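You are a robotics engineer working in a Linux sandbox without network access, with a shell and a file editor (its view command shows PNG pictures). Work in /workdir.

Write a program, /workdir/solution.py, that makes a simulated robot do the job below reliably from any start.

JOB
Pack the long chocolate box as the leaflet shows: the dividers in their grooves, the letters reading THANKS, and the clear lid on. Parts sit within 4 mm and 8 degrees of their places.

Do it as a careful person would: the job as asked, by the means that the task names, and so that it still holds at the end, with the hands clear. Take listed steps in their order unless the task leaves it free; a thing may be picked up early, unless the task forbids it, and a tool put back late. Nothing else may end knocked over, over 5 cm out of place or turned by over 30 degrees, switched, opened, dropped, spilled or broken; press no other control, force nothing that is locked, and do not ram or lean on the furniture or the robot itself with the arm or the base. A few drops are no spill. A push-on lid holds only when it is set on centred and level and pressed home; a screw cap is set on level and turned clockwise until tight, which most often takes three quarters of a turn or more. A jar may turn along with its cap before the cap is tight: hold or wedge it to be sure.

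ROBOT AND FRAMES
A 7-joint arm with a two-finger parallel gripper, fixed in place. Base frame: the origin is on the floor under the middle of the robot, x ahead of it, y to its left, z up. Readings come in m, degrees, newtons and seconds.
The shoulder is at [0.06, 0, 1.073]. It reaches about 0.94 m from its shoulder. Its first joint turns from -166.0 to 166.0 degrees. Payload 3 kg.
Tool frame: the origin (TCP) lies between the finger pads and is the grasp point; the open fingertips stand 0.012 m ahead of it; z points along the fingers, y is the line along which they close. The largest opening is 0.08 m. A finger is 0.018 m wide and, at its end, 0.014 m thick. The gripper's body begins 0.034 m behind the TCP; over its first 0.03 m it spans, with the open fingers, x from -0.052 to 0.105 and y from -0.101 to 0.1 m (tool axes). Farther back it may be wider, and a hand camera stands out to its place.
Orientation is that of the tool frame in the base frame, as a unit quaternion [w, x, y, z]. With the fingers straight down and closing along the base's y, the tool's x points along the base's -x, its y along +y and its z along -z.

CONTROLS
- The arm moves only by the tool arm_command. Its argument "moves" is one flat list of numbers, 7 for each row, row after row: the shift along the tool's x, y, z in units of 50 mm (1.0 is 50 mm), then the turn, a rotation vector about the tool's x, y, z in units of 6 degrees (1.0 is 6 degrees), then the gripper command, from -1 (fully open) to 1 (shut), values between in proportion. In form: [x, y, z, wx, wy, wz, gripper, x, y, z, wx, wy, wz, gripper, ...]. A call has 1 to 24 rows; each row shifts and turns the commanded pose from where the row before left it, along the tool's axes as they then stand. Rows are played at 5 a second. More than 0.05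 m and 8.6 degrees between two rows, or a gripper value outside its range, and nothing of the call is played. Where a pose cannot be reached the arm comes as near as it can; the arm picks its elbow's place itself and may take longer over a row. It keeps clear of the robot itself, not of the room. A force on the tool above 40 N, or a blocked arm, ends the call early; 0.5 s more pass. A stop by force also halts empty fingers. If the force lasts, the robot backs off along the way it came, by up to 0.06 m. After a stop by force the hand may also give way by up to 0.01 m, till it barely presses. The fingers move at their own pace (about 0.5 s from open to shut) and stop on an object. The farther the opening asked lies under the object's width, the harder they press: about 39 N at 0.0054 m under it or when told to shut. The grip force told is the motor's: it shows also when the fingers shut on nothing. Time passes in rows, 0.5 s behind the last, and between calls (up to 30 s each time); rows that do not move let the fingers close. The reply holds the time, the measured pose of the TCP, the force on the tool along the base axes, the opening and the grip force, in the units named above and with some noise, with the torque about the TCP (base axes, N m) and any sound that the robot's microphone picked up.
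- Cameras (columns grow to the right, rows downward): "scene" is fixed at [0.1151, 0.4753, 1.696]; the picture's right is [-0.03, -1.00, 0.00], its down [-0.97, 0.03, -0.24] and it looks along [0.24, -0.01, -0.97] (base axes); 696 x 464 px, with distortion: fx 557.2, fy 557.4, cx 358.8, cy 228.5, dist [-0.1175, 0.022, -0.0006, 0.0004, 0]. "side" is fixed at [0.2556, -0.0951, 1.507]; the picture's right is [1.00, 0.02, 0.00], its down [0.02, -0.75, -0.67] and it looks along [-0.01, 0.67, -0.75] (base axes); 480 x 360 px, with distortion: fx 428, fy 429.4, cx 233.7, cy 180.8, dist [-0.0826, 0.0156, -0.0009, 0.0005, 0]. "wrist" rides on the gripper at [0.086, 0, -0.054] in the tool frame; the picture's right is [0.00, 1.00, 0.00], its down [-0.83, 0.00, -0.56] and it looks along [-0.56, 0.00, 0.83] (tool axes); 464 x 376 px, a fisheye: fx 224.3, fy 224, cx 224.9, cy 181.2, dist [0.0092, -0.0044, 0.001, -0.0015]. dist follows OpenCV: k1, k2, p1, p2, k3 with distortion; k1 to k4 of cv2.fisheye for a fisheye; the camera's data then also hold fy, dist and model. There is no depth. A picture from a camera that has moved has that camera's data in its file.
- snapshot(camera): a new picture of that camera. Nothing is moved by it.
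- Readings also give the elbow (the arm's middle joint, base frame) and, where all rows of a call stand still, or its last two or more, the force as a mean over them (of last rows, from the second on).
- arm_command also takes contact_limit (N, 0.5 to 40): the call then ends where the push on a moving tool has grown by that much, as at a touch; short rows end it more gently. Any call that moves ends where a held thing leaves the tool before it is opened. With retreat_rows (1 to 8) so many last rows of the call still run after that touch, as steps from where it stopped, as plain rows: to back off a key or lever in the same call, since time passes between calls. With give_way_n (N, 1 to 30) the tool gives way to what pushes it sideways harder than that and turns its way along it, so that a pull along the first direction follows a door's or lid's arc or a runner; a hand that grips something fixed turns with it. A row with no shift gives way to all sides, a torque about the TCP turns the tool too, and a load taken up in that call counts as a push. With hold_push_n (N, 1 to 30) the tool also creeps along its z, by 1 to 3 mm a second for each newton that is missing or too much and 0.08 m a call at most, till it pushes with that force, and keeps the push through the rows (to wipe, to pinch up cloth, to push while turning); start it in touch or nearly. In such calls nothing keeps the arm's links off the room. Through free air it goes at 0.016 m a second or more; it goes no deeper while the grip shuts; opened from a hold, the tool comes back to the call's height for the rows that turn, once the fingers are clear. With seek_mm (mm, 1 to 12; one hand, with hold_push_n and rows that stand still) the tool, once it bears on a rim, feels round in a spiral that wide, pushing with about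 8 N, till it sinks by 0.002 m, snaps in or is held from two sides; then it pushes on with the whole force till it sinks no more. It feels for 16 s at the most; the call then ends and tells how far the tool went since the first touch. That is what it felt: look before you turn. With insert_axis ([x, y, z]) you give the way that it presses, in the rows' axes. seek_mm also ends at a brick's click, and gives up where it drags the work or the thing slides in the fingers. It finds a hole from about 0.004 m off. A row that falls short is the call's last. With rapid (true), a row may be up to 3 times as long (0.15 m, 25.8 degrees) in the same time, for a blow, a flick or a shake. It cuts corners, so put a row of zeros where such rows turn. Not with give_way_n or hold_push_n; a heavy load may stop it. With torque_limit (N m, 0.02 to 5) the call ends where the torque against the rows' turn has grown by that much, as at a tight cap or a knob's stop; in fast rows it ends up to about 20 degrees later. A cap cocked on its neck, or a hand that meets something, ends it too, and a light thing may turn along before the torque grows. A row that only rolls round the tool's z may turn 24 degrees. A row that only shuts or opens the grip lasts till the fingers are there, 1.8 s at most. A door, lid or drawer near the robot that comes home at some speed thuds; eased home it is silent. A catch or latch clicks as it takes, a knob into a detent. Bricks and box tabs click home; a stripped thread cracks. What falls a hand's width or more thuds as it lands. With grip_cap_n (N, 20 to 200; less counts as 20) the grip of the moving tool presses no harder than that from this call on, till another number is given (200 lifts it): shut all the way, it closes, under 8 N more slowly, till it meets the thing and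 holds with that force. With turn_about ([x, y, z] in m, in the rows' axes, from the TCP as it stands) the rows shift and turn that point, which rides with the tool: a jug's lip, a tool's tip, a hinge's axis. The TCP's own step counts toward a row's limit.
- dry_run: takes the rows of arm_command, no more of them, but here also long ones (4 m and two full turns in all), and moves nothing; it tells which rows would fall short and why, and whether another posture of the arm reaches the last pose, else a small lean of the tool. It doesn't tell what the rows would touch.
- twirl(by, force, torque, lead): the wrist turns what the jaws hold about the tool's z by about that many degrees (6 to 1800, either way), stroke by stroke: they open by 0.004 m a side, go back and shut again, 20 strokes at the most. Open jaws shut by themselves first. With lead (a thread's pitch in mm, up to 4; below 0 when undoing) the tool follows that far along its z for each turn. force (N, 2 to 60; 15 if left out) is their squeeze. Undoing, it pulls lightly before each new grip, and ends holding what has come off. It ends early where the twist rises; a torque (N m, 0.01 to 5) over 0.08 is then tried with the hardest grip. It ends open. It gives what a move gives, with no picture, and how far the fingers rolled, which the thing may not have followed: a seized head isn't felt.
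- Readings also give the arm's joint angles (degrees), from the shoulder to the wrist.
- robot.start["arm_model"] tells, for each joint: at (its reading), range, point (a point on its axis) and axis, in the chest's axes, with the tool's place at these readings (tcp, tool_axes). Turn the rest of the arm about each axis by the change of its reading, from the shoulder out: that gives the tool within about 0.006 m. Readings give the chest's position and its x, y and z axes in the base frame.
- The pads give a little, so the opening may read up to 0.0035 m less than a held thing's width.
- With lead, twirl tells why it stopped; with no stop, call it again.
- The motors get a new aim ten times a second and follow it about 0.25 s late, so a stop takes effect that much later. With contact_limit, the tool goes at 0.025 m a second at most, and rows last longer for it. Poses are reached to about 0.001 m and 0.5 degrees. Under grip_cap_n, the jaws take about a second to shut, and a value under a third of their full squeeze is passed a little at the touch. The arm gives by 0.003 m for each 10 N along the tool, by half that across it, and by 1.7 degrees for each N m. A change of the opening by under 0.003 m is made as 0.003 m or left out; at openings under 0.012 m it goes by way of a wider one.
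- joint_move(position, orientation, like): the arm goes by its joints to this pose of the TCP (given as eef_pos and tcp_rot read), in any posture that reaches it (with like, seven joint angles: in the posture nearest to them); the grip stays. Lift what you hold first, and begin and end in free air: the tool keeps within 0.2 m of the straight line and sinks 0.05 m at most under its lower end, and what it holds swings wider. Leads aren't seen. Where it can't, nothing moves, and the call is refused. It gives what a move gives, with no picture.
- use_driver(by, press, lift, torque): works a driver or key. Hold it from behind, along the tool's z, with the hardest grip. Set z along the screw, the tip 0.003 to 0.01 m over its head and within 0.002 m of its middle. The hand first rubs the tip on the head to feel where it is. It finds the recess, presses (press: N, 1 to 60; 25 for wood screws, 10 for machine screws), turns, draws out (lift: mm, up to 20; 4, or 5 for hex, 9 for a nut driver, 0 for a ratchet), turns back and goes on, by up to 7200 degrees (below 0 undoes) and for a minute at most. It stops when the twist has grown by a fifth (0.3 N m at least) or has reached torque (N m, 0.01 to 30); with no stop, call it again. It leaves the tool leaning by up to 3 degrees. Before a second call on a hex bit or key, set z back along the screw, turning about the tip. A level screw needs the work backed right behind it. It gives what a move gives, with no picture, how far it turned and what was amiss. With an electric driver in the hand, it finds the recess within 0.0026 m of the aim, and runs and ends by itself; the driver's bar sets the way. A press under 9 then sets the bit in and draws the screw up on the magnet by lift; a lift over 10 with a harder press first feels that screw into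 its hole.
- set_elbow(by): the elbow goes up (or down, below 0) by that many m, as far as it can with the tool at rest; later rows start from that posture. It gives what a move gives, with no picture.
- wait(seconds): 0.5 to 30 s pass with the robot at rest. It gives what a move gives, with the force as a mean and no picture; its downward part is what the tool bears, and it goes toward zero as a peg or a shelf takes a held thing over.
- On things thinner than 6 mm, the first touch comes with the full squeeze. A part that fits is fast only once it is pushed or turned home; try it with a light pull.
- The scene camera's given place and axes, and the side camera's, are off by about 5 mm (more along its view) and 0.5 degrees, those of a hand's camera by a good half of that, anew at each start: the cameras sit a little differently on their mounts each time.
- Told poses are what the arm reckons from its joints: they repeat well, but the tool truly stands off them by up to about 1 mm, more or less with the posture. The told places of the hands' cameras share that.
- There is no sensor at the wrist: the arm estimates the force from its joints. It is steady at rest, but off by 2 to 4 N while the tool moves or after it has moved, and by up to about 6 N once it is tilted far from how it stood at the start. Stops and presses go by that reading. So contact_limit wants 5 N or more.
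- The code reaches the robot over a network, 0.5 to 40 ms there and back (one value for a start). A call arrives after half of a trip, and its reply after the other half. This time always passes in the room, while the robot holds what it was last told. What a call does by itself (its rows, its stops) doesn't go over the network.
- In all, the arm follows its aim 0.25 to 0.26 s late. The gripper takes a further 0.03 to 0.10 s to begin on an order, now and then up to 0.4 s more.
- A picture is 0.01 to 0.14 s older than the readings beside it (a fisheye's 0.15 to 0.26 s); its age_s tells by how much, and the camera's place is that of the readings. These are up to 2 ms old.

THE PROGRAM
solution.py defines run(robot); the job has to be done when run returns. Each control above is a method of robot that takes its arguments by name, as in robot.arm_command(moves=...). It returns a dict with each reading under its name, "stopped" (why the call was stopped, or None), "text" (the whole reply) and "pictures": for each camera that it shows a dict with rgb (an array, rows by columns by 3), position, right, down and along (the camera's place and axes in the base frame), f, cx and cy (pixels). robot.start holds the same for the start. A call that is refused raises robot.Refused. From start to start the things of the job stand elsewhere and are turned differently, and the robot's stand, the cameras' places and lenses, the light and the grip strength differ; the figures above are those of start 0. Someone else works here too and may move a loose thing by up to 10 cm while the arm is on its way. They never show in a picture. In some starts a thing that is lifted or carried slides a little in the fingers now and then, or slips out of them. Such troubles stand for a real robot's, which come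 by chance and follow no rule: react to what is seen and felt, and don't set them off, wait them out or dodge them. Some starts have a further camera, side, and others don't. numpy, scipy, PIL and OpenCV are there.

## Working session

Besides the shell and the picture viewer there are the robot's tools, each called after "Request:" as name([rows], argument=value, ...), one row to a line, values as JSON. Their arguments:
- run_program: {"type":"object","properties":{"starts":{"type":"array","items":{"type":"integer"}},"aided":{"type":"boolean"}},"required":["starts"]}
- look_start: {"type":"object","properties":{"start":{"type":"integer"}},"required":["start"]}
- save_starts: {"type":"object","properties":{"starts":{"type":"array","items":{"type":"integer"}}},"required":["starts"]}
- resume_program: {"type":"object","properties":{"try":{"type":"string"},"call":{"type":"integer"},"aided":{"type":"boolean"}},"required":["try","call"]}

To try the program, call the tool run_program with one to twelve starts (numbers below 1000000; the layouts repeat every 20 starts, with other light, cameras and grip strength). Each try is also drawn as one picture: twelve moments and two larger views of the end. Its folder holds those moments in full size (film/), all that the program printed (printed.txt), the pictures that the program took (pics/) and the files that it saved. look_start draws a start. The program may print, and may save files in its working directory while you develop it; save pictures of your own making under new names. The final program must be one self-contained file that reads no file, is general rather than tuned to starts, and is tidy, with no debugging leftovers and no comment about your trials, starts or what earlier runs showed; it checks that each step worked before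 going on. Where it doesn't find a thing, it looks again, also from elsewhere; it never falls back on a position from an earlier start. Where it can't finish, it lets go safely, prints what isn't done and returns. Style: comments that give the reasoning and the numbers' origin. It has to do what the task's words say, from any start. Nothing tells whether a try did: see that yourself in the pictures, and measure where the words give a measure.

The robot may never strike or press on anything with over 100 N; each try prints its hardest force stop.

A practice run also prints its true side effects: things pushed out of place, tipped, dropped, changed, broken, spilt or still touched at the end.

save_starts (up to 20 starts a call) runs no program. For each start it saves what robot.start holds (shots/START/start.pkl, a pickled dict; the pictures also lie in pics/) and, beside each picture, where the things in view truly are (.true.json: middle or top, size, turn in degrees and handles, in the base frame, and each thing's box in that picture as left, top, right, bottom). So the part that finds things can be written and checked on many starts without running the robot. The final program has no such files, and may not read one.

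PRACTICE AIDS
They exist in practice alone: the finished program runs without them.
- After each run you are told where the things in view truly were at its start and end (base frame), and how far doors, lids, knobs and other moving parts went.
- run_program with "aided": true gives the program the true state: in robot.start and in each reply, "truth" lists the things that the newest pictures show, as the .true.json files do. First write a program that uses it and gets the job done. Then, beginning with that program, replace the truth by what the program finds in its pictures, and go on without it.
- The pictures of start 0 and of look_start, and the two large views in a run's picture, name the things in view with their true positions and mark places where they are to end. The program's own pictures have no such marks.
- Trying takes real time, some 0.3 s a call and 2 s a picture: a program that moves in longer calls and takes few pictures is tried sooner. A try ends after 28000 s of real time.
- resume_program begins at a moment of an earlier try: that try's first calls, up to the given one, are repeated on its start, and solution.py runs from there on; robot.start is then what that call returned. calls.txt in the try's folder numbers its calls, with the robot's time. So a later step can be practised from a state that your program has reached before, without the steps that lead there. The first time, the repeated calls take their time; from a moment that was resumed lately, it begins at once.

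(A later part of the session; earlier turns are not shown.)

```bash
cd /workdir && ls && wc -l src/*.py && cat src/a_geometry.py src/b_vision.py
```

```text
build.py
c1.py
c146.pkl
cal0.npy
cardposes.pkl
cards.pkl
cs.py
dev
drops_lib.py
ed.py
keep
ld_lib.py
lib_dev.py
ls.py
m1.py
m2.py
main.py
meas.py
mkcards.py
p1.py
p2.py
p3.py
p4.py
p5.py
pics
rp.py
runs
shots
show.py
solution.py
src
src_v1
src_v2
src_v3
src_v4
src_v5
src_v6
src_v7
src_v8
start0
t.py
t146.py
t2.py
t3.py
t4.py
t5.py
t9.py
t_let.py
t_survey.py
tbare.py
tc2.py
tcards.py
tcol.py
tcover.py
tfar.py
tfk.py
theld.py
thook.py
tld.py
tour2.pkl
tout.py
tplan.py
tr.sh
v
   164 src/a_geometry.py
   260 src/b_vision.py
   130 src/c_parts.py
   178 src/d_survey.py
   136 src/e_letters.py
   125 src/e_loose.py
   187 src/f_arm.py
   302 src/g_job.py
   660 src/h_pack.py
  2142 total
"""Pack the chocolate box: five dividers, the letters THANKS, the clear lid.

Everything is measured with the wrist camera. A survey from above finds the parts by colour; close
up, models of their edges are fitted to the pictures. The box is measured again from right above
each place, in the same picture as the held part, so that the arm's own errors cancel.

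Lengths are mm and angles degrees. Poses are 4 x 4 matrices in the base frame, with z counted from
the table top. The parts' sizes were measured on close pictures of them.
"""
import copy
from contextlib import suppress
from functools import lru_cache, partial
from itertools import islice, product

import cv2
import numpy as np
from scipy import ndimage
from scipy.optimize import least_squares
from scipy.spatial import ConvexHull
from scipy.spatial.transform import Rotation


class Trouble(Exception):
    """A step did not go as planned; the message says how."""


class Slipped(Trouble):
    """The held part has left the fingers."""


class NoWay(Trouble):
    """None of the poses asked for can be got to."""


class Missing(Trouble):
    """A part is not where it was last seen."""

    def __init__(self, name):
        super().__init__(f'the {name} is not to be seen')
        self.name = name


# ---------------------------------------------------------------------------------------- poses

TABLE_HEIGHT = 720.0    # nominal; every close fit measures the height of its part again
SHOULDER = np.array([60.0, 0.0, 1073.0 - TABLE_HEIGHT])


def pose(position=(0, 0, 0), axes=np.eye(3)):
    matrix = np.eye(4)
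    matrix[:3, :3], matrix[:3, 3] = axes, position
    return matrix


def shift(x=0.0, y=0.0, z=0.0):
    return pose((x, y, z))


def turn(x=0.0, y=0.0, z=0.0):
    """The turn by a rotation vector."""
    return pose(axes=cv2.Rodrigues(np.radians([x, y, z]))[0])


def step(six):
    """The pose of a shift and a rotation vector, given as six numbers."""
    return shift(*six[:3]) @ turn(*six[3:])


def six_of(matrix):
    return np.r_[matrix[:3, 3], Rotation.from_matrix(matrix[:3, :3]).as_rotvec(degrees=True)]


def inv(matrix):
    return pose(-matrix[:3, 3] @ matrix[:3, :3], matrix[:3, :3].T)


def apply(matrix, points):
    return np.asarray(points, float) @ matrix[:3, :3].T + matrix[:3, 3]


def flat(x, y, heading, z=0.0):
    """The pose of something that stands level."""
    return shift(x, y, z) @ turn(z=heading)


def heading_of(matrix):
    return np.degrees(np.arctan2(matrix[1, 0], matrix[0, 0]))


def tilt_of(matrix):
    return np.degrees(np.arccos(np.clip(matrix[2, 2], -1, 1)))


def levelled(matrix):
    return flat(matrix[0, 3], matrix[1, 3], heading_of(matrix), matrix[2, 3])


def raised(matrix, height):
    return shift(z=height) @ matrix


def wrap(angle):
    return (angle + 180) % 360 - 180


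def distance(a, b):
    return np.linalg.norm(a[:3, 3] - b[:3, 3])


def azimuth(point):
    """The direction of a point as seen from the shoulder."""
    return np.degrees(np.arctan2(point[1] - SHOULDER[1], point[0] - SHOULDER[0]))


DOWN = turn(x=180)      # turns a level frame into that of a tool that points down, same x


class Block:
    """A cuboid, given by two corners in a frame: an obstacle, or something that hides the view."""

    def __init__(self, low, high, frame=np.eye(4)):
        low, high = np.minimum(low, high), np.maximum(low, high)
        self.frame = frame @ shift(*(low + high) / 2)
        self.half = (high - low) / 2

    def moved(self, matrix):
        return Block(-self.half, self.half, matrix @ self.frame)

    def grown(self, margin):
        return Block(-self.half - margin, self.half + margin, self.frame)

    def gap(self, points):
        """The distance of each point from the block, below 0 inside."""
        out = np.abs(apply(inv(self.frame), points)) - self.half
        return np.linalg.norm(np.maximum(out, 0), axis=-1) + np.minimum(out.max(-1), 0)

    def hides(self, points, eye):
        """Which points are hidden from the eye; those on the visible surface are not."""
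        local = inv(self.frame)
        start = apply(local, points)
        ray = apply(local, eye) - start
        ray[np.abs(ray) < 1e-9] = 1e-9
        a, b = (0.4 - self.half - start) / ray, (self.half - 0.4 - start) / ray
        enter, leave = np.minimum(a, b).max(-1), np.maximum(a, b).min(-1)
        return (leave > np.maximum(enter, 0)) & (enter < 1)

    def hit(self, eye, rays):
        """How far each ray from the eye goes till it meets the block, and across which axis."""
        start, rays = apply(inv(self.frame), eye), rays @ self.frame[:3, :3] + 1e-12
        middle, half = -start / rays, self.half / np.abs(rays)
        enter = (middle - half).max(-1)
        return np.where((middle + half).min(-1) > np.maximum(enter, 0), enter, np.inf), (middle - half).argmax(-1)

    def surface(self, spacing):
        """Points all over the block's faces."""
        lines = [np.linspace(-h, h, int(np.ceil(2 * h / spacing)) + 1) for h in self.half]
        points = np.stack(np.meshgrid(*lines), -1).reshape(-1, 3)
        return apply(self.frame, points[(np.abs(points) > self.half - 1e-6).any(1)])


def centred(x, y, bottom, top, frame=np.eye(4)):
    """A block of half sizes x and y around the z axis."""
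    return Block((-x, -y, bottom), (x, y, top), frame)


# ------------------------------------------------------------------------------------- pictures

# The wrist camera in the tool frame, as told; the true mount is a few mm off (see calibrate).
MOUNT = pose((85.6, -0.4, -52.9), np.array([[0, 1, 0], [-0.8268, 0, -0.5625], [-0.5625, 0, 0.8268]]).T)

# Colours as (log red/green, log blue/green), once the picture is balanced so that the table top
# has TABLE_RGB. Shadows and exposure leave such ratios alone.
TABLE_RGB = np.array([95.0, 115.0, 145.0])
HUES = dict(table=(-0.19, 0.23), white=(-0.02, 0.03), gold=(0.18, -0.88), wood=(0.24, -0.35),
            plum=(0.45, 0.3), ribbon=(0.55, 0.75), T=(0.4, 0.21), H=(0.09, -0.68),
            A=(-0.3, -0.36), N=(-0.33, 0.32), K=(0.42, -0.46), S=(0.19, 0.42))
# Mixes of red, green and blue that bring out the edges between the parts' colours.
MIXES = dict(light=(0.33, 0.34, 0.33), blue=(0, 0, 1), green=(0, 1, 0), yellow=(0.4, 0.4, -0.8),
             gold=(0, 0.65, -1), warm=(0.6, 0, -0.6), violet=(0.5, -1, 0.5))


def hand_blocks(opening):
    """The fingers and the hand's body in the tool frame."""
    blocks = [Block((-28, -102, -100), (28, 102, -34))]
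    for side in (1, -1):
        pad = opening / 2
        blocks += [Block((-9.5, side * pad, -8), (9.5, side * (pad + 14), 12)),
                   Block((-10.5, side * (pad + 3), -20), (10.5, side * (pad + 21), -8)),
                   Block((-11.5, side * (pad + 8), -34), (11.5, side * (pad + 28), -20))]
    return blocks


class View:
    """A picture of the wrist camera, with the tool's pose at that moment."""

    def __init__(self, picture, opening, mount, gain):
        axes = np.column_stack([picture[name] for name in ('right', 'down', 'along')])
        told = pose(np.multiply(picture['position'], 1000) - (0, 0, TABLE_HEIGHT),
                    Rotation.from_matrix(axes).as_matrix())
        self.tool = told @ inv(MOUNT)
        self.mount = mount
        self.picture = picture
        self.hand = [block.moved(self.tool) for block in hand_blocks(opening)]
        self.balance(gain)

    def balance(self, gain):
        self.rgb = (self.picture['rgb'] * gain).astype(np.float32)
        logs = np.log(cv2.GaussianBlur(self.rgb, (0, 0), 0.7) + 4)
        self.hue = logs[..., [0, 2]] - logs[..., [1]]
        self.channels = {}

    @property
    def camera(self):
        return self.tool @ self.mount

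    def project(self, points, camera=None):
        """Pixels of points, by the fisheye model."""
        local = apply(inv(self.camera if camera is None else camera), points)
        off_axis = np.hypot(local[..., 0], local[..., 1]) + 1e-9
        angle = np.arctan2(off_axis, local[..., 2])
        lens = self.picture
        scale = angle * np.polyval([*lens['dist'][::-1], 1], angle ** 2) / off_axis
        return local[..., :2] * scale[..., None] * (lens['f'], lens['fy']) + (lens['cx'], lens['cy'])

    def rays(self):
        """The direction that each pixel looks in."""
        lens, angles = self.picture, np.linspace(0, 1.5, 200)
        rows, columns = np.indices(self.rgb.shape[:2])
        plane = np.dstack([(columns - lens['cx']) / lens['f'], (rows - lens['cy']) / lens['fy']])
        radius = np.linalg.norm(plane, axis=-1, keepdims=True) + 1e-9
        angle = np.interp(radius, angles * np.polyval([*lens['dist'][::-1], 1], angles ** 2), angles)
        return np.dstack([plane / radius * np.sin(angle), np.cos(angle)]) @ self.camera[:3, :3].T

    def sees(self, points, blocks=()):
        """Which points are in the picture, and hidden neither by the hand nor by the blocks."""
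        pixels = self.project(points)
        size = np.array(self.rgb.shape[1::-1])
        seen = ((pixels > 4) & (pixels < size - 5)).all(-1)
        seen &= np.linalg.norm(pixels - size / 2, axis=-1) < 225      # the lens's round field
        for block in [*self.hand, *blocks]:
            seen[seen] = ~block.hides(points[seen], self.camera[:3, 3])
        return seen

    def channel(self, name):
        """A grey picture: a mix of the colours, or for a letter how far (in percent) the hue has
        gone from that of the table or board towards the letter's."""
        if name not in self.channels:
            if name in MIXES:
                image = self.rgb @ np.float32(MIXES[name])
            else:
                ways = [np.subtract(HUES[name], HUES[ground]) for ground in ('table', 'white')]
                offset = self.hue - HUES[name]
                image = 100 + 100 * np.min([offset @ way / (way @ way) for way in ways], 0)
                aside = np.min([np.abs(offset @ (way[1], -way[0])) / np.linalg.norm(way) for way in ways], 0)
                image = np.clip(image, -20, 110) * (1 - ramp(aside, 0.14, 0.3))
            self.channels[name] = image.astype(np.float32)
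        return self.channels[name]

    def be_picky(self, letter):
        """On the box or the rack, H and K have to be told from gold and wood. By this measure of
        redness H has 0, gold 0.05 to 0.2, wood 0.15 to 0.23, and K 0.35."""
        redness = self.hue @ np.float32((1, 0.12))
        keep = dict(H=1 - ramp(redness, 0.03, 0.06), K=ramp(redness, 0.23, 0.29)).get(letter, 1)
        self.channels[letter] = self.channel(letter) * keep


def ramp(values, low, high):
    return np.clip((values - low) / (high - low), 0, 1)


def sample(image, pixels):
    """The image's values at a two-dimensional array of pixels."""
    return cv2.remap(image, pixels.astype(np.float32), None, cv2.INTER_LINEAR,
                     borderMode=cv2.BORDER_REPLICATE)


# --------------------------------------------------------------------------------- edge fitting

class Model:
    """A part's visible edges as sample points, and the blocks that it is made of."""

    def __init__(self, edges, blocks=()):
        """An edge is (from, to, samples, the direction in which the channel grows, channel). One
        that shows only as part of the outline adds the normals of its two faces."""
        rows = [(np.add(a, np.subtract(b, a) * (i + 0.5) / count), np.subtract(b, a), rising, name,
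                 faces or np.zeros((2, 3)))
                for a, b, count, rising, name, *faces in edges for i in range(count)]
        self.points, self.along, self.rising, self.names, self.faces = map(np.array, zip(*rows))
        self.along = self.along / np.linalg.norm(self.along, axis=1, keepdims=True)
        self.blocks = list(blocks)

    def at(self, where):
        return [block.moved(where) for block in self.blocks]


def outline(x, y, z, channel, sign, counts):
    """The four edges of a level rectangle; the channel grows outward for sign 1."""
    edges = []
    for s in (1, -1):
        edges += [((2 - x, s * y, z), (x - 2, s * y, z), counts[0], (0, s * sign, 0), channel),
                  ((s * x, 2 - y, z), (s * x, y - 2, z), counts[1], (s * sign, 0, 0), channel)]
    return edges


SIGNS = np.array([(x, y, z) for x in (1, -1) for y in (1, -1) for z in (1, -1)])


def body_edges(half, inset, counts, channel, middle=(0, 0, 0)):
    """The twelve edges of a cuboid, each used where it forms the outline. Seen aslant, a rounded
    edge's outline lies inside the sharp corner: by `inset`."""
    edges, unit = [], np.eye(3)
    for i, j, k in ((0, 1, 2), (1, 2, 0), (2, 0, 1)):
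        for s, t in SIGNS[:4, 1:]:
            corner = (s * unit[i] + t * unit[j]) * np.subtract(half, inset) + middle
            length = 0.85 * unit[k] * half
            edges.append((corner - length, corner + length, counts[k], -s * unit[i] - t * unit[j], channel,
                          s * unit[i], t * unit[j]))
    return edges


PROFILE_STEP = 0.25     # px between the samples across an edge


def edge_profiles(model, view, where, blocks, reach):
    """For the model's visible points: their indices, pixels, image normals, and the slope of the
    picture along each normal, out to `reach` pixels either way."""
    points = apply(where, model.points)
    beside = apply(where, model.points + 0.8 * model.rising)
    blocks = [*blocks, *model.at(where)]
    pixels = view.project(points)
    along = view.project(apply(where, model.points + 0.1 * model.along)) - pixels
    along /= np.linalg.norm(along, axis=1, keepdims=True) + 1e-12
    normals = along[:, ::-1] * (-1, 1)
    rise = ((view.project(beside) - pixels) * normals).sum(1)
    normals *= np.sign(rise)[:, None]
    facing = np.einsum('nfk,nk->nf', model.faces, apply(inv(where), view.camera[:3, 3]) - model.points)
    shows = np.where(model.faces.any((1, 2)), facing.prod(1) < 0, view.sees(beside, blocks))
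    index = np.flatnonzero(shows & view.sees(points, blocks) & (np.abs(rise) > 0.1))
    offsets = np.arange(-reach - 1, reach + 1.01, PROFILE_STEP)
    values = np.zeros((len(index), len(offsets)))
    for name in set(model.names[index]):
        mine = model.names[index] == name
        i = index[mine]
        across = pixels[i, None] + normals[i, None] * offsets[:, None]
        for aside in (-0.7, 0, 0.7):
            values[mine] += sample(view.channel(name), across + aside * along[i, None]) / 3
    slopes = ndimage.gaussian_filter1d(values, 2.4, axis=1, order=1, mode='nearest') / PROFILE_STEP
    return index, pixels[index], normals[index], slopes[:, 4:-4]


def best_draw(slopes, jacobian, sigma, reach):
    """Of many random changes of the pose, the one that lays most points on edges."""
    strength = ndimage.gaussian_filter1d(np.clip(slopes / 12, -0.3, 1), reach / 2.5, axis=1, mode='constant')
    random, best = np.random.default_rng(0), np.zeros(len(sigma))
    for spread in (1, 0.4, 0.15):
        draws = best + random.normal(size=(1000, len(sigma))) * sigma * spread
        draws[0] = best
        columns = np.clip((draws @ jacobian.T + reach) / PROFILE_STEP + 0.5, 0, slopes.shape[1] - 1)
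        scores = strength[np.arange(len(slopes)), columns.astype(int)].mean(1)
        best = draws[np.argmax(scores - 0.002 * ((draws / sigma) ** 2).sum(1))]
    return best


def nearest_edges(slopes, reach):
    """The offset of the strongest near edge in each profile, and whether there is one."""
    offsets = np.arange(slopes.shape[1]) * PROFILE_STEP - reach
    left, middle, right = slopes[:, :-2], slopes[:, 1:-1], slopes[:, 2:]
    peaks = (middle >= left) & (middle > right) & (middle > 3)
    merit = np.where(peaks, middle * np.exp(-(offsets[1:-1] / reach) ** 2), 0)
    at = np.arange(len(slopes)), merit.argmax(1)
    vertex = (left[at] - right[at]) / np.minimum(2 * (left[at] - 2 * middle[at] + right[at]), -1e-9)
    return offsets[1:-1][at[1]] + PROFILE_STEP * np.clip(vertex, -1, 1), peaks.any(1)


def fit(model, views, guess, sigma, blocks=(), reach=8):
    """Move a model from its guessed pose until its edges lie on those of the pictures.

    sigma tells how far off the guess may be, along and about the model's axes. Returns the pose
    and the share of the visible edges that were found where the model has them.
    """
    sigma, x, share = np.add(sigma, 1e-3), np.zeros(6), 0.0
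    for stage, reach in enumerate((reach, 3, 2, 1.5, 1.5)):
        slopes, jacobian, by_hue = [], [], []
        for view in views:
            index, pixels, normals, profile = edge_profiles(model, view, guess @ step(x), blocks, reach)
            nudged = [view.project(apply(guess @ step(x + nudge), model.points[index])) for nudge in 0.01 * np.eye(6)]
            slopes.append(profile)
            jacobian.append(((nudged - pixels) * normals).sum(2).T / 0.01)
            by_hue += [name not in MIXES for name in model.names[index]]
        slopes, jacobian = np.vstack(slopes), np.vstack(jacobian)
        if len(slopes) < 6:
            return guess, 0.0
        if stage == 0:
            x = best_draw(slopes, jacobian, sigma, reach)
            continue
        # Blur makes the brighter side's hue spread, by some 0.7 px: one more unknown, lest the
        # size of an outline be mistaken for its distance.
        jacobian, spread, start = np.column_stack([jacobian, by_hue]), np.r_[sigma, 0.7], np.r_[x, 0]
        offsets, found = nearest_edges(slopes, reach)
        change = np.zeros(7)
        for _ in range(6):      # least squares with Cauchy weights; an edge is good to 0.5 px
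            misses = offsets - jacobian @ change
            weights = found / (1 + (3 * misses / reach) ** 2) / 0.5 ** 2
            change = np.linalg.solve(jacobian.T * weights @ jacobian + np.diag(spread ** -2),
                                     jacobian.T @ (weights * offsets) - start / spread ** 2)
        x = x + change[:6]
        share = np.mean(found & (np.abs(misses) < 0.9))
    return guess @ step(x), share


def fit_mount(model, views, sightings, guess):
    """The camera's mount and a level model's pose that best explain where each view alone has it."""
    points = [model.points[view.sees(apply(seen, model.points))][::5] for view, seen in zip(views, sightings)]
    pixels = [view.project(apply(seen, own)) for view, seen, own in zip(views, sightings, points)]
    # The mount is told to some 3 mm and 0.3 degrees, and the table's height is known.
    sigma = np.array([3, 3, 3, 0.3, 0.3, 0.3, 10, 10, 0.5, 0.05, 0.05, 2])

    def misses(x):
        mount, where = MOUNT @ step(x[:6]), guess @ step(x[6:])
        # The arm's own errors shift all points of a view alike, so each counts for little.
        return np.concatenate([(view.project(apply(where, own), view.tool @ mount) - seen).ravel() / 3
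                               for view, own, seen in zip(views, points, pixels)] + [x / sigma])
    x = least_squares(misses, np.zeros(12), loss='soft_l1').x
    return MOUNT @ step(x[:6]), guess @ step(x[6:])
```

```bash
cd /workdir && cat src/c_parts.py src/e_loose.py
```

```text
# ---------------------------------------------------------------------------------------- parts

WORD = 'THANKS'
PITCH = 35.5            # from groove to groove
FLOOR, RIM = 4.0, 18.0  # the box's floor and the top of its walls, over the table
BOARD = 8.0             # the thickness of the setting board
CARD = np.array([19.0, 1.0, 13.0])          # half sizes
LETTER = np.array([15.0, 15.0, 12.0])
LID = np.array([111.0, 25.0, 16.0])
PLATE = np.array([30.0, 90.0, 5.0])         # of the dividers' rack


def box_model():
    """A gold base, plum walls, and cream liners with the grooves between them. x is the long way."""
    edges = (outline(108, 22, RIM, 'green', 1, (20, 8)) + outline(108, 22, FLOOR, 'yellow', 1, (20, 8))
             + body_edges((115.5, 29.5, 2), 0.2, (24, 10, 0), 'yellow', (0, 0, 2)))
    blocks = [centred(115.5, 29.5, 0, FLOOR)]
    for s in (1, -1):
        blocks += [Block((-108, s * 16.5, FLOOR), (108, s * 22, RIM)),
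                   Block((s * 105.5, -22, FLOOR), (s * 108, 22, RIM))]
        edges.append(((s * 105.5, -14, FLOOR), (s * 105.5, 14, FLOOR), 6, (-s, 0, 0), 'yellow'))
        for cell in range(6):
            a, b = (cell - 3) * PITCH + 2, (cell - 2) * PITCH - 2
            edges += [((a + 2, s * 19.5, RIM), (b - 2, s * 19.5, RIM), 4, (0, -s, 0), 'light'),
                      ((a + 2, s * 16.5, RIM), (b - 2, s * 16.5, RIM), 4, (0, s, 0), 'blue')]
            if cell > 0:
                edges += [((x, s * 17.2, RIM), (x, s * 18.8, RIM), 2, (way, 0, 0), 'blue')
                          for x, way in ((a, 1), (a - 4, -1))]
    return Model(edges, blocks)


def rack_model():
    """A wooden plate with five slot frames, 36 mm apart along y."""
    edges = body_edges(PLATE, 0.3, (14, 24, 0), 'warm', (0, 0, 5))
    return Model(edges, [centred(30, 90, 0, 10)] + [centred(21.2, 2.8, 10, 18, shift(y=36 * i))
                                                    for i in range(-2, 3)])


def lid_edges():
    """Of the clear lid only two gold lines on its top and the ribbon round its middle show."""
    x, y, z = LID
    lines, ribbon = [], []
    for s in (1, -1):
        ribbon.append(((s * 4, 4 - y, z), (s * 4, y - 4, z), 10, (-s, 0, 0), 'violet'))
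        for t in (1, -1):
            lines += [((t * 8, s * y, z), (t * (x - 3), s * y, z), 12, (0, -s, 0), 'yellow'),
                      ((t * 8, s * (y - 3), z), (t * (x - 3), s * (y - 3), z), 12, (0, s, 0), 'yellow'),
                      ((t * (x - 1), s * (y - 1.8), z), (t * (x - 1), s * (y - 1.2), z), 2, (-t, 0, 0), 'yellow')]
    return lines, ribbon


def held_card_model():
    """A held divider is seen edge on. Only its near end shows for sure, down to its rounded corner."""
    x, y, z = CARD
    edges = [((x - 0.5, -0.3, 0.5 - z), (x - 0.5, 0.3, 0.5 - z), 8, (0, 0, 1), 'gold')]
    return Model(edges + [((x, s * y, 2 - z), (x, s * y, 4), 6, (0, -s, 0), 'yellow') for s in (1, -1)])


def seated_card_model():
    """A divider in the box is gold on gold; only its ends, over the walls, stand out."""
    return Model([edge for s in (1, -1) for edge in body_edges((3, 1, 6), 0, (4, 3, 8), 'gold', (s * 16, 0, 7))
                  if all(normal[2] >= 0 and s * normal[0] >= 0 for normal in edge[-2:])])


LEAN = turn(x=-27)      # the leaflet leans back from its foot, which lies along x


def leaflet_model():
    corner = [apply(LEAN, [(s * 210, 0, 3), (s * 210, 0, 290)]) for s in (1, -1)]
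    edges = [((-205, 0, 0), (205, 0, 0), 40, LEAN[:3, 2], 'light'),
             (*corner[0], 25, (-1, 0, 0), 'light'), (*corner[1], 25, (1, 0, 0), 'light')]
    stand = [Block((-210, 0, 0), (210, 195, 3)), Block((-112, 100, 0), (112, 195, 190))]      # a sole and gussets
    return Model(edges, [Block((-210, 0, 0), (210, 3, 297), LEAN), *stand])


def s_curve():
    half = [(5.8, 6.6), (2.8, 8.9), (0, 9.3), (-4.2, 8.3), (-6.5, 4.7), (-4.7, 1.5), (0, 0)]
    return [half, [(-x, -y) for x, y in half]]


# The piped letters as strokes, 2.3 mm wide; x is the reader's right, y is up.
STROKES = dict(T=[[(-7, 9), (7, 9)], [(0, 9), (0, -9.5)]],
               H=[[(-7.1, 9), (-7.1, -9)], [(7.1, 9), (7.1, -9)], [(-7.1, 0), (7.1, 0)]],
               A=[[(-7.2, -9.3), (0, 8.7), (7.2, -9.3)], [(-4.5, -3.3), (4.5, -3.3)]],
               N=[[(-7.1, -9), (-7.1, 9), (7.1, -9), (7.1, 9)]],
               K=[[(-6.2, 9), (-6.2, -9)], [(-6, -1), (6.6, 9)], [(-1.8, 1.2), (7.2, -9.3)]],
               S=s_curve())
TWO_WAY = 'HNS'         # these read the same when turned half round


def segments_of(letter):
    return [(np.array(a), np.array(b)) for line in STROKES[letter] for a, b in zip(line, line[1:])]


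def stroke_distance(letter, points):
    """How far points of the top face are from the middle of the nearest stroke."""
    gaps = []
    for a, b in segments_of(letter):
        share = np.clip((points - a) @ (b - a) / ((b - a) @ (b - a)), 0, 1)
        gaps.append(np.linalg.norm(points - a - share[..., None] * (b - a), axis=-1))
    return np.min(gaps, 0)


BOX, RACK, LEAFLET = box_model(), rack_model(), leaflet_model()
LID_LINES, RIBBON = map(Model, lid_edges())
LID_MODEL = Model(sum(lid_edges(), []))
HELD_CARD, SEATED_CARD = held_card_model(), seated_card_model()


def fit_held_card(view, guess, sigma):
    """Like fit. An edge in the background could be taken for the card's corner, so its end is first
    followed down to where it stops being more yellow than what lies to both sides of it."""
    slides = np.outer(np.arange(-16, 16, 0.25), (1, 0, 0) if sigma[0] > sigma[2] else (0, 0, -1))
    lines = [slides + (CARD[0] - 0.5, y, 0.5 - CARD[2]) for y in (0, 2.5, -2.5)]
    middle, left, right = sample(view.channel('yellow'), view.project(apply(guess, lines)))
    ridge = middle - np.maximum(left, right)
    end = np.argmax(np.cumsum(ridge - max(np.percentile(ridge, 75) / 2, 6))[20:-20]) + 20
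    card, beyond = slice(end - 20, end - 4), slice(end + 6, end + 20)
    if min(ridge[card].min(), middle[card].min() - middle[beyond].max()) < 8:
        return guess, 0.0
    return fit(HELD_CARD, [view], guess @ shift(*slides[end]), sigma, reach=2)


def fit_lid(view, guess, sigma, blocks=()):
    """Like fit. The gold lines leave the lid's place along them open, so the ribbon has to show too."""
    where, _ = fit(LID_LINES, [view], guess, sigma, blocks, 20)
    where, ribbon = fit(RIBBON, [view], where, (8, 0, 0, 0, 0, 0), blocks, 40)
    where, share = fit(LID_MODEL, [view], where, np.minimum(sigma, (1, 0.5, 0.5, 0.2, 0.3, 0.3)), blocks, 3)
    return where, min(share, ribbon)

# ------------------------------------------------------------------------- measuring a divider

CARD_CORNERS = CARD * np.array([(1, 0, 1), (-1, 0, 1), (-1, 0, -1), (1, 0, -1)])
# The ranges of a fallen divider's turns about its length and then its normal: it stands, lies,
# leans with a long or a short edge down, or stands on a corner.
STANCES = (((0, 0), (0, 0)), ((90, 0), (90, 0)), ((-90, 0), (90, 0)), ((-90, 90), (90, 90)), ((0, -45), (0, 45)))
CARD_FACE = CARD * np.mgrid[-1:1:9j, 0:1, -1:1:7j].reshape(3, -1).T
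# Points along the four sides and all over the face, as mixes of the corners.
RIM_MIXES = np.float32([np.roll((1 - t, t, 0, 0), side) for side in range(4) for t in np.linspace(0.08, 0.92, 6)])
FACE_MIXES = np.float32([(s * t, (1 - s) * t, (1 - s) * (1 - t), s * (1 - t))
                         for s in np.linspace(0.06, 0.94, 6) for t in np.linspace(0.1, 0.9, 4)])


class Clues:
    """What a view tells of a divider: the edges and the gold that the known blocks don't explain."""

    def __init__(self, view, plain, golden):
        self.view, self.eye, rays = view, view.camera[:3, 3], view.rays()
        self.depth, faces = np.full(rays.shape[:2], 999, np.float32), np.zeros(rays.shape[:2], np.uint8)
        for number, block in enumerate([*golden, *view.hand, *plain], 1):
            depth, face = block.hit(self.eye, rays)
            nearer = depth < self.depth
            self.depth[nearer], faces[nearer] = depth[nearer], 3 * number + face[nearer]
        known = cv2.morphologyEx(faces, cv2.MORPH_GRADIENT, np.ones((3, 3))) > 0
        # A divider mirrors what is around it, so it may be lighter or darker than its ground. Hence
        # the thinned edges have their angles doubled, which makes both sides alike.
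        logs = np.log(view.rgb + 20)
        down, right = np.gradient(cv2.GaussianBlur(logs, (0, 0), 0.8) - cv2.GaussianBlur(logs, (0, 0), 4), axis=(0, 1))
        edges = np.dstack([(down ** 2 - right ** 2).sum(-1), -2 * (down * right).sum(-1)])
        strength = np.linalg.norm(edges, axis=-1) + 1e-6
        thin = (strength / cv2.dilate(strength, np.ones((5, 5)))) ** 0.5
        edges *= (thin / np.sqrt(strength * (strength + 0.04 ** 2)) * ~known)[..., None]
        gold = 2 * ramp(-view.hue[..., 1] - np.maximum(view.hue[..., 0], 0), 0.1, 0.3) - 1
        gold[(known | (faces > 0) & (faces // 3 <= len(golden))) & (gold > 0)] = 0
        self.layers = np.dstack([edges, ~known, gold]).astype(np.float32)
        self.blurred = {}

    def scores(self, cards, blur):
        """How well the near faces of dividers at these poses suit it; about 1 for one in full view."""
        if blur not in self.blurred:
            self.blurred[blur] = cv2.GaussianBlur(self.layers, (0, 0), blur)
        normals = cards[:, :3, 1]
        towards = self.eye - cards[:, :3, 3]
        frontal = (towards * normals).sum(1) / np.linalg.norm(towards, axis=1)
        middles = cards[:, :3, 3] + CARD[1] * np.sign(frontal)[:, None] * normals
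        points = middles[:, None] + CARD_CORNERS @ cards[:, :3, :3].transpose(0, 2, 1)
        corners = np.dstack([self.view.project(points), np.linalg.norm(points - self.eye, axis=-1)]).astype(np.float32)

        def seen(mixes):
            spots = mixes @ corners
            return sample(self.blurred[blur], spots[..., :2]) * (spots[..., 2] < sample(self.depth, spots[..., :2]) + 3)[..., None]

        sides = seen(RIM_MIXES).reshape(len(cards), 4, -1, 4).mean(2)
        ways = np.roll(corners, -1, 1) - corners
        angles = 2 * np.arctan2(ways[..., 1], ways[..., 0])
        # A side without an edge counts against it. Seen edge on, its outline would suit any line.
        outline = (sides[..., 0] * np.cos(angles) + sides[..., 1] * np.sin(angles) - 0.12 * sides[..., 2]).mean(1)
        return 1.5 * outline * ramp(abs(frontal), 0.08, 0.3) + 0.5 * np.sqrt(abs(frontal)) * seen(FACE_MIXES)[..., 3].mean(1)


def poses(positions, rotations):
    matrices = np.tile(np.eye(4), (len(positions), 1, 1))
    matrices[:, :3, 3], matrices[:, :3, :3] = positions, rotations.as_matrix()
    return matrices


class Relief:
    """The height of the known things around a spot, mm by mm."""

    def __init__(self, blocks, near):
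        self.origin = near[:2] - 150
        grid = np.mgrid[0:300, 0:300, 0:1].reshape(3, 300, 300).transpose(1, 2, 0) + (*self.origin, 0)
        self.heights = np.zeros((300, 300))
        for block in blocks:        # a card may touch a wall without being on top of it
            middle = block.frame[2, 3]
            self.heights = np.maximum(self.heights, (block.gap(grid + (0, 0, middle)) < -0.5) * (middle + block.half[2]))

    def clearances(self, cards):
        """How high the points of each divider's face are over what lies under them."""
        points = cards[:, None, :3, 3] + CARD_FACE @ cards[:, :3, :3].transpose(0, 2, 1)
        cells = np.clip(points[..., :2] - self.origin + 0.5, 0, 299).astype(int)
        return points[..., 2] - np.abs(cards[:, 2, 1:2]) * CARD[1] - self.heights[cells[..., 0], cells[..., 1]]


def loose_guesses(near, relief):
    """Lots of chance ways to stand, lie or lean within 80 mm of a spot, each with its freedom along and
    about the card's axes. One that stands or lies stays so."""
    random, count = np.random.default_rng(0), 30000
    for stance, freedom in 2 * list(zip(STANCES, [(1, 1, 0.15, 0, 0, 1), (1, 0.15, 1, 0, 1, 0), *3 * [np.ones(6)]])):
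        angles = random.uniform((0, *stance[0]), (180, *stance[1]), (count, 3))
        cards = poses(np.zeros((count, 3)), Rotation.from_euler('ZXY', angles, degrees=True))
        cards[:, :2, 3] = near[:2] + random.uniform(-80, 80, (count, 2))
        cards[:, 2, 3] = random.choice((0, 0, 0, BOARD), count) - relief.clearances(cards).min(1)
        yield cards, freedom


def groove_guesses(place):
    """Like loose_guesses: seated in a groove, and stuck in it with a corner on the rim."""
    yield place[None], (0.3, 0.5, 0.15, 0.3, 0, 0.3)
    yield np.array([place @ shift(x, 0, z) @ turn(y=angle) for x, z, angle in product(
        (-4, -2, 0, 2, 4), range(4, 16, 2), range(-90, 90, 6))]), (1, 0.5, 1, 0.3, 1, 0.3)


def floor_guesses(box):
    """Like loose_guesses: flat in the box."""
    yield np.array([box @ flat(x, y, heading, FLOOR + CARD[1]) @ turn(x=90) for x, y, heading in product(
        range(-86, 87), range(-3, 4), range(-12, 13, 3))]), (0.5, 0, 0.5, 0, 0.5, 0)


def improve(clues, guesses):
    """The best of each lot of guesses, improved by chance steps, and their scores."""
    def scores_of(cards, blur):
        return np.mean([clue.scores(cards, blur) for clue in clues], 0)

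    cards, freedoms = map(np.array, zip(*((card, freedom) for lot, freedom in guesses
                                          for card in lot[np.argsort(-scores_of(lot, 2.5))[:12]])))
    random = np.random.default_rng(0)
    for blur, spread in [(2.5, 1.4)] * 4 + [(1.5, 0.7)] * 5 + [(0.8, 0.35)] * 5 + [(0.8, 0.15)] * 4:
        changes = (freedoms[:, None] * np.vstack([np.zeros(6), random.normal(size=(80, 6)) * spread])).reshape(-1, 6)
        trials = cards.repeat(81, 0) @ poses(changes[:, :3], Rotation.from_rotvec(changes[:, 3:] / 12))
        scores = scores_of(trials, blur).reshape(-1, 81)
        cards = trials[81 * np.arange(len(cards)) + scores.argmax(1)]
    # Those that are free to suit chance edges count less.
    return cards, scores.max(1) * np.where(freedoms.all(1), 0.9, 1)
```

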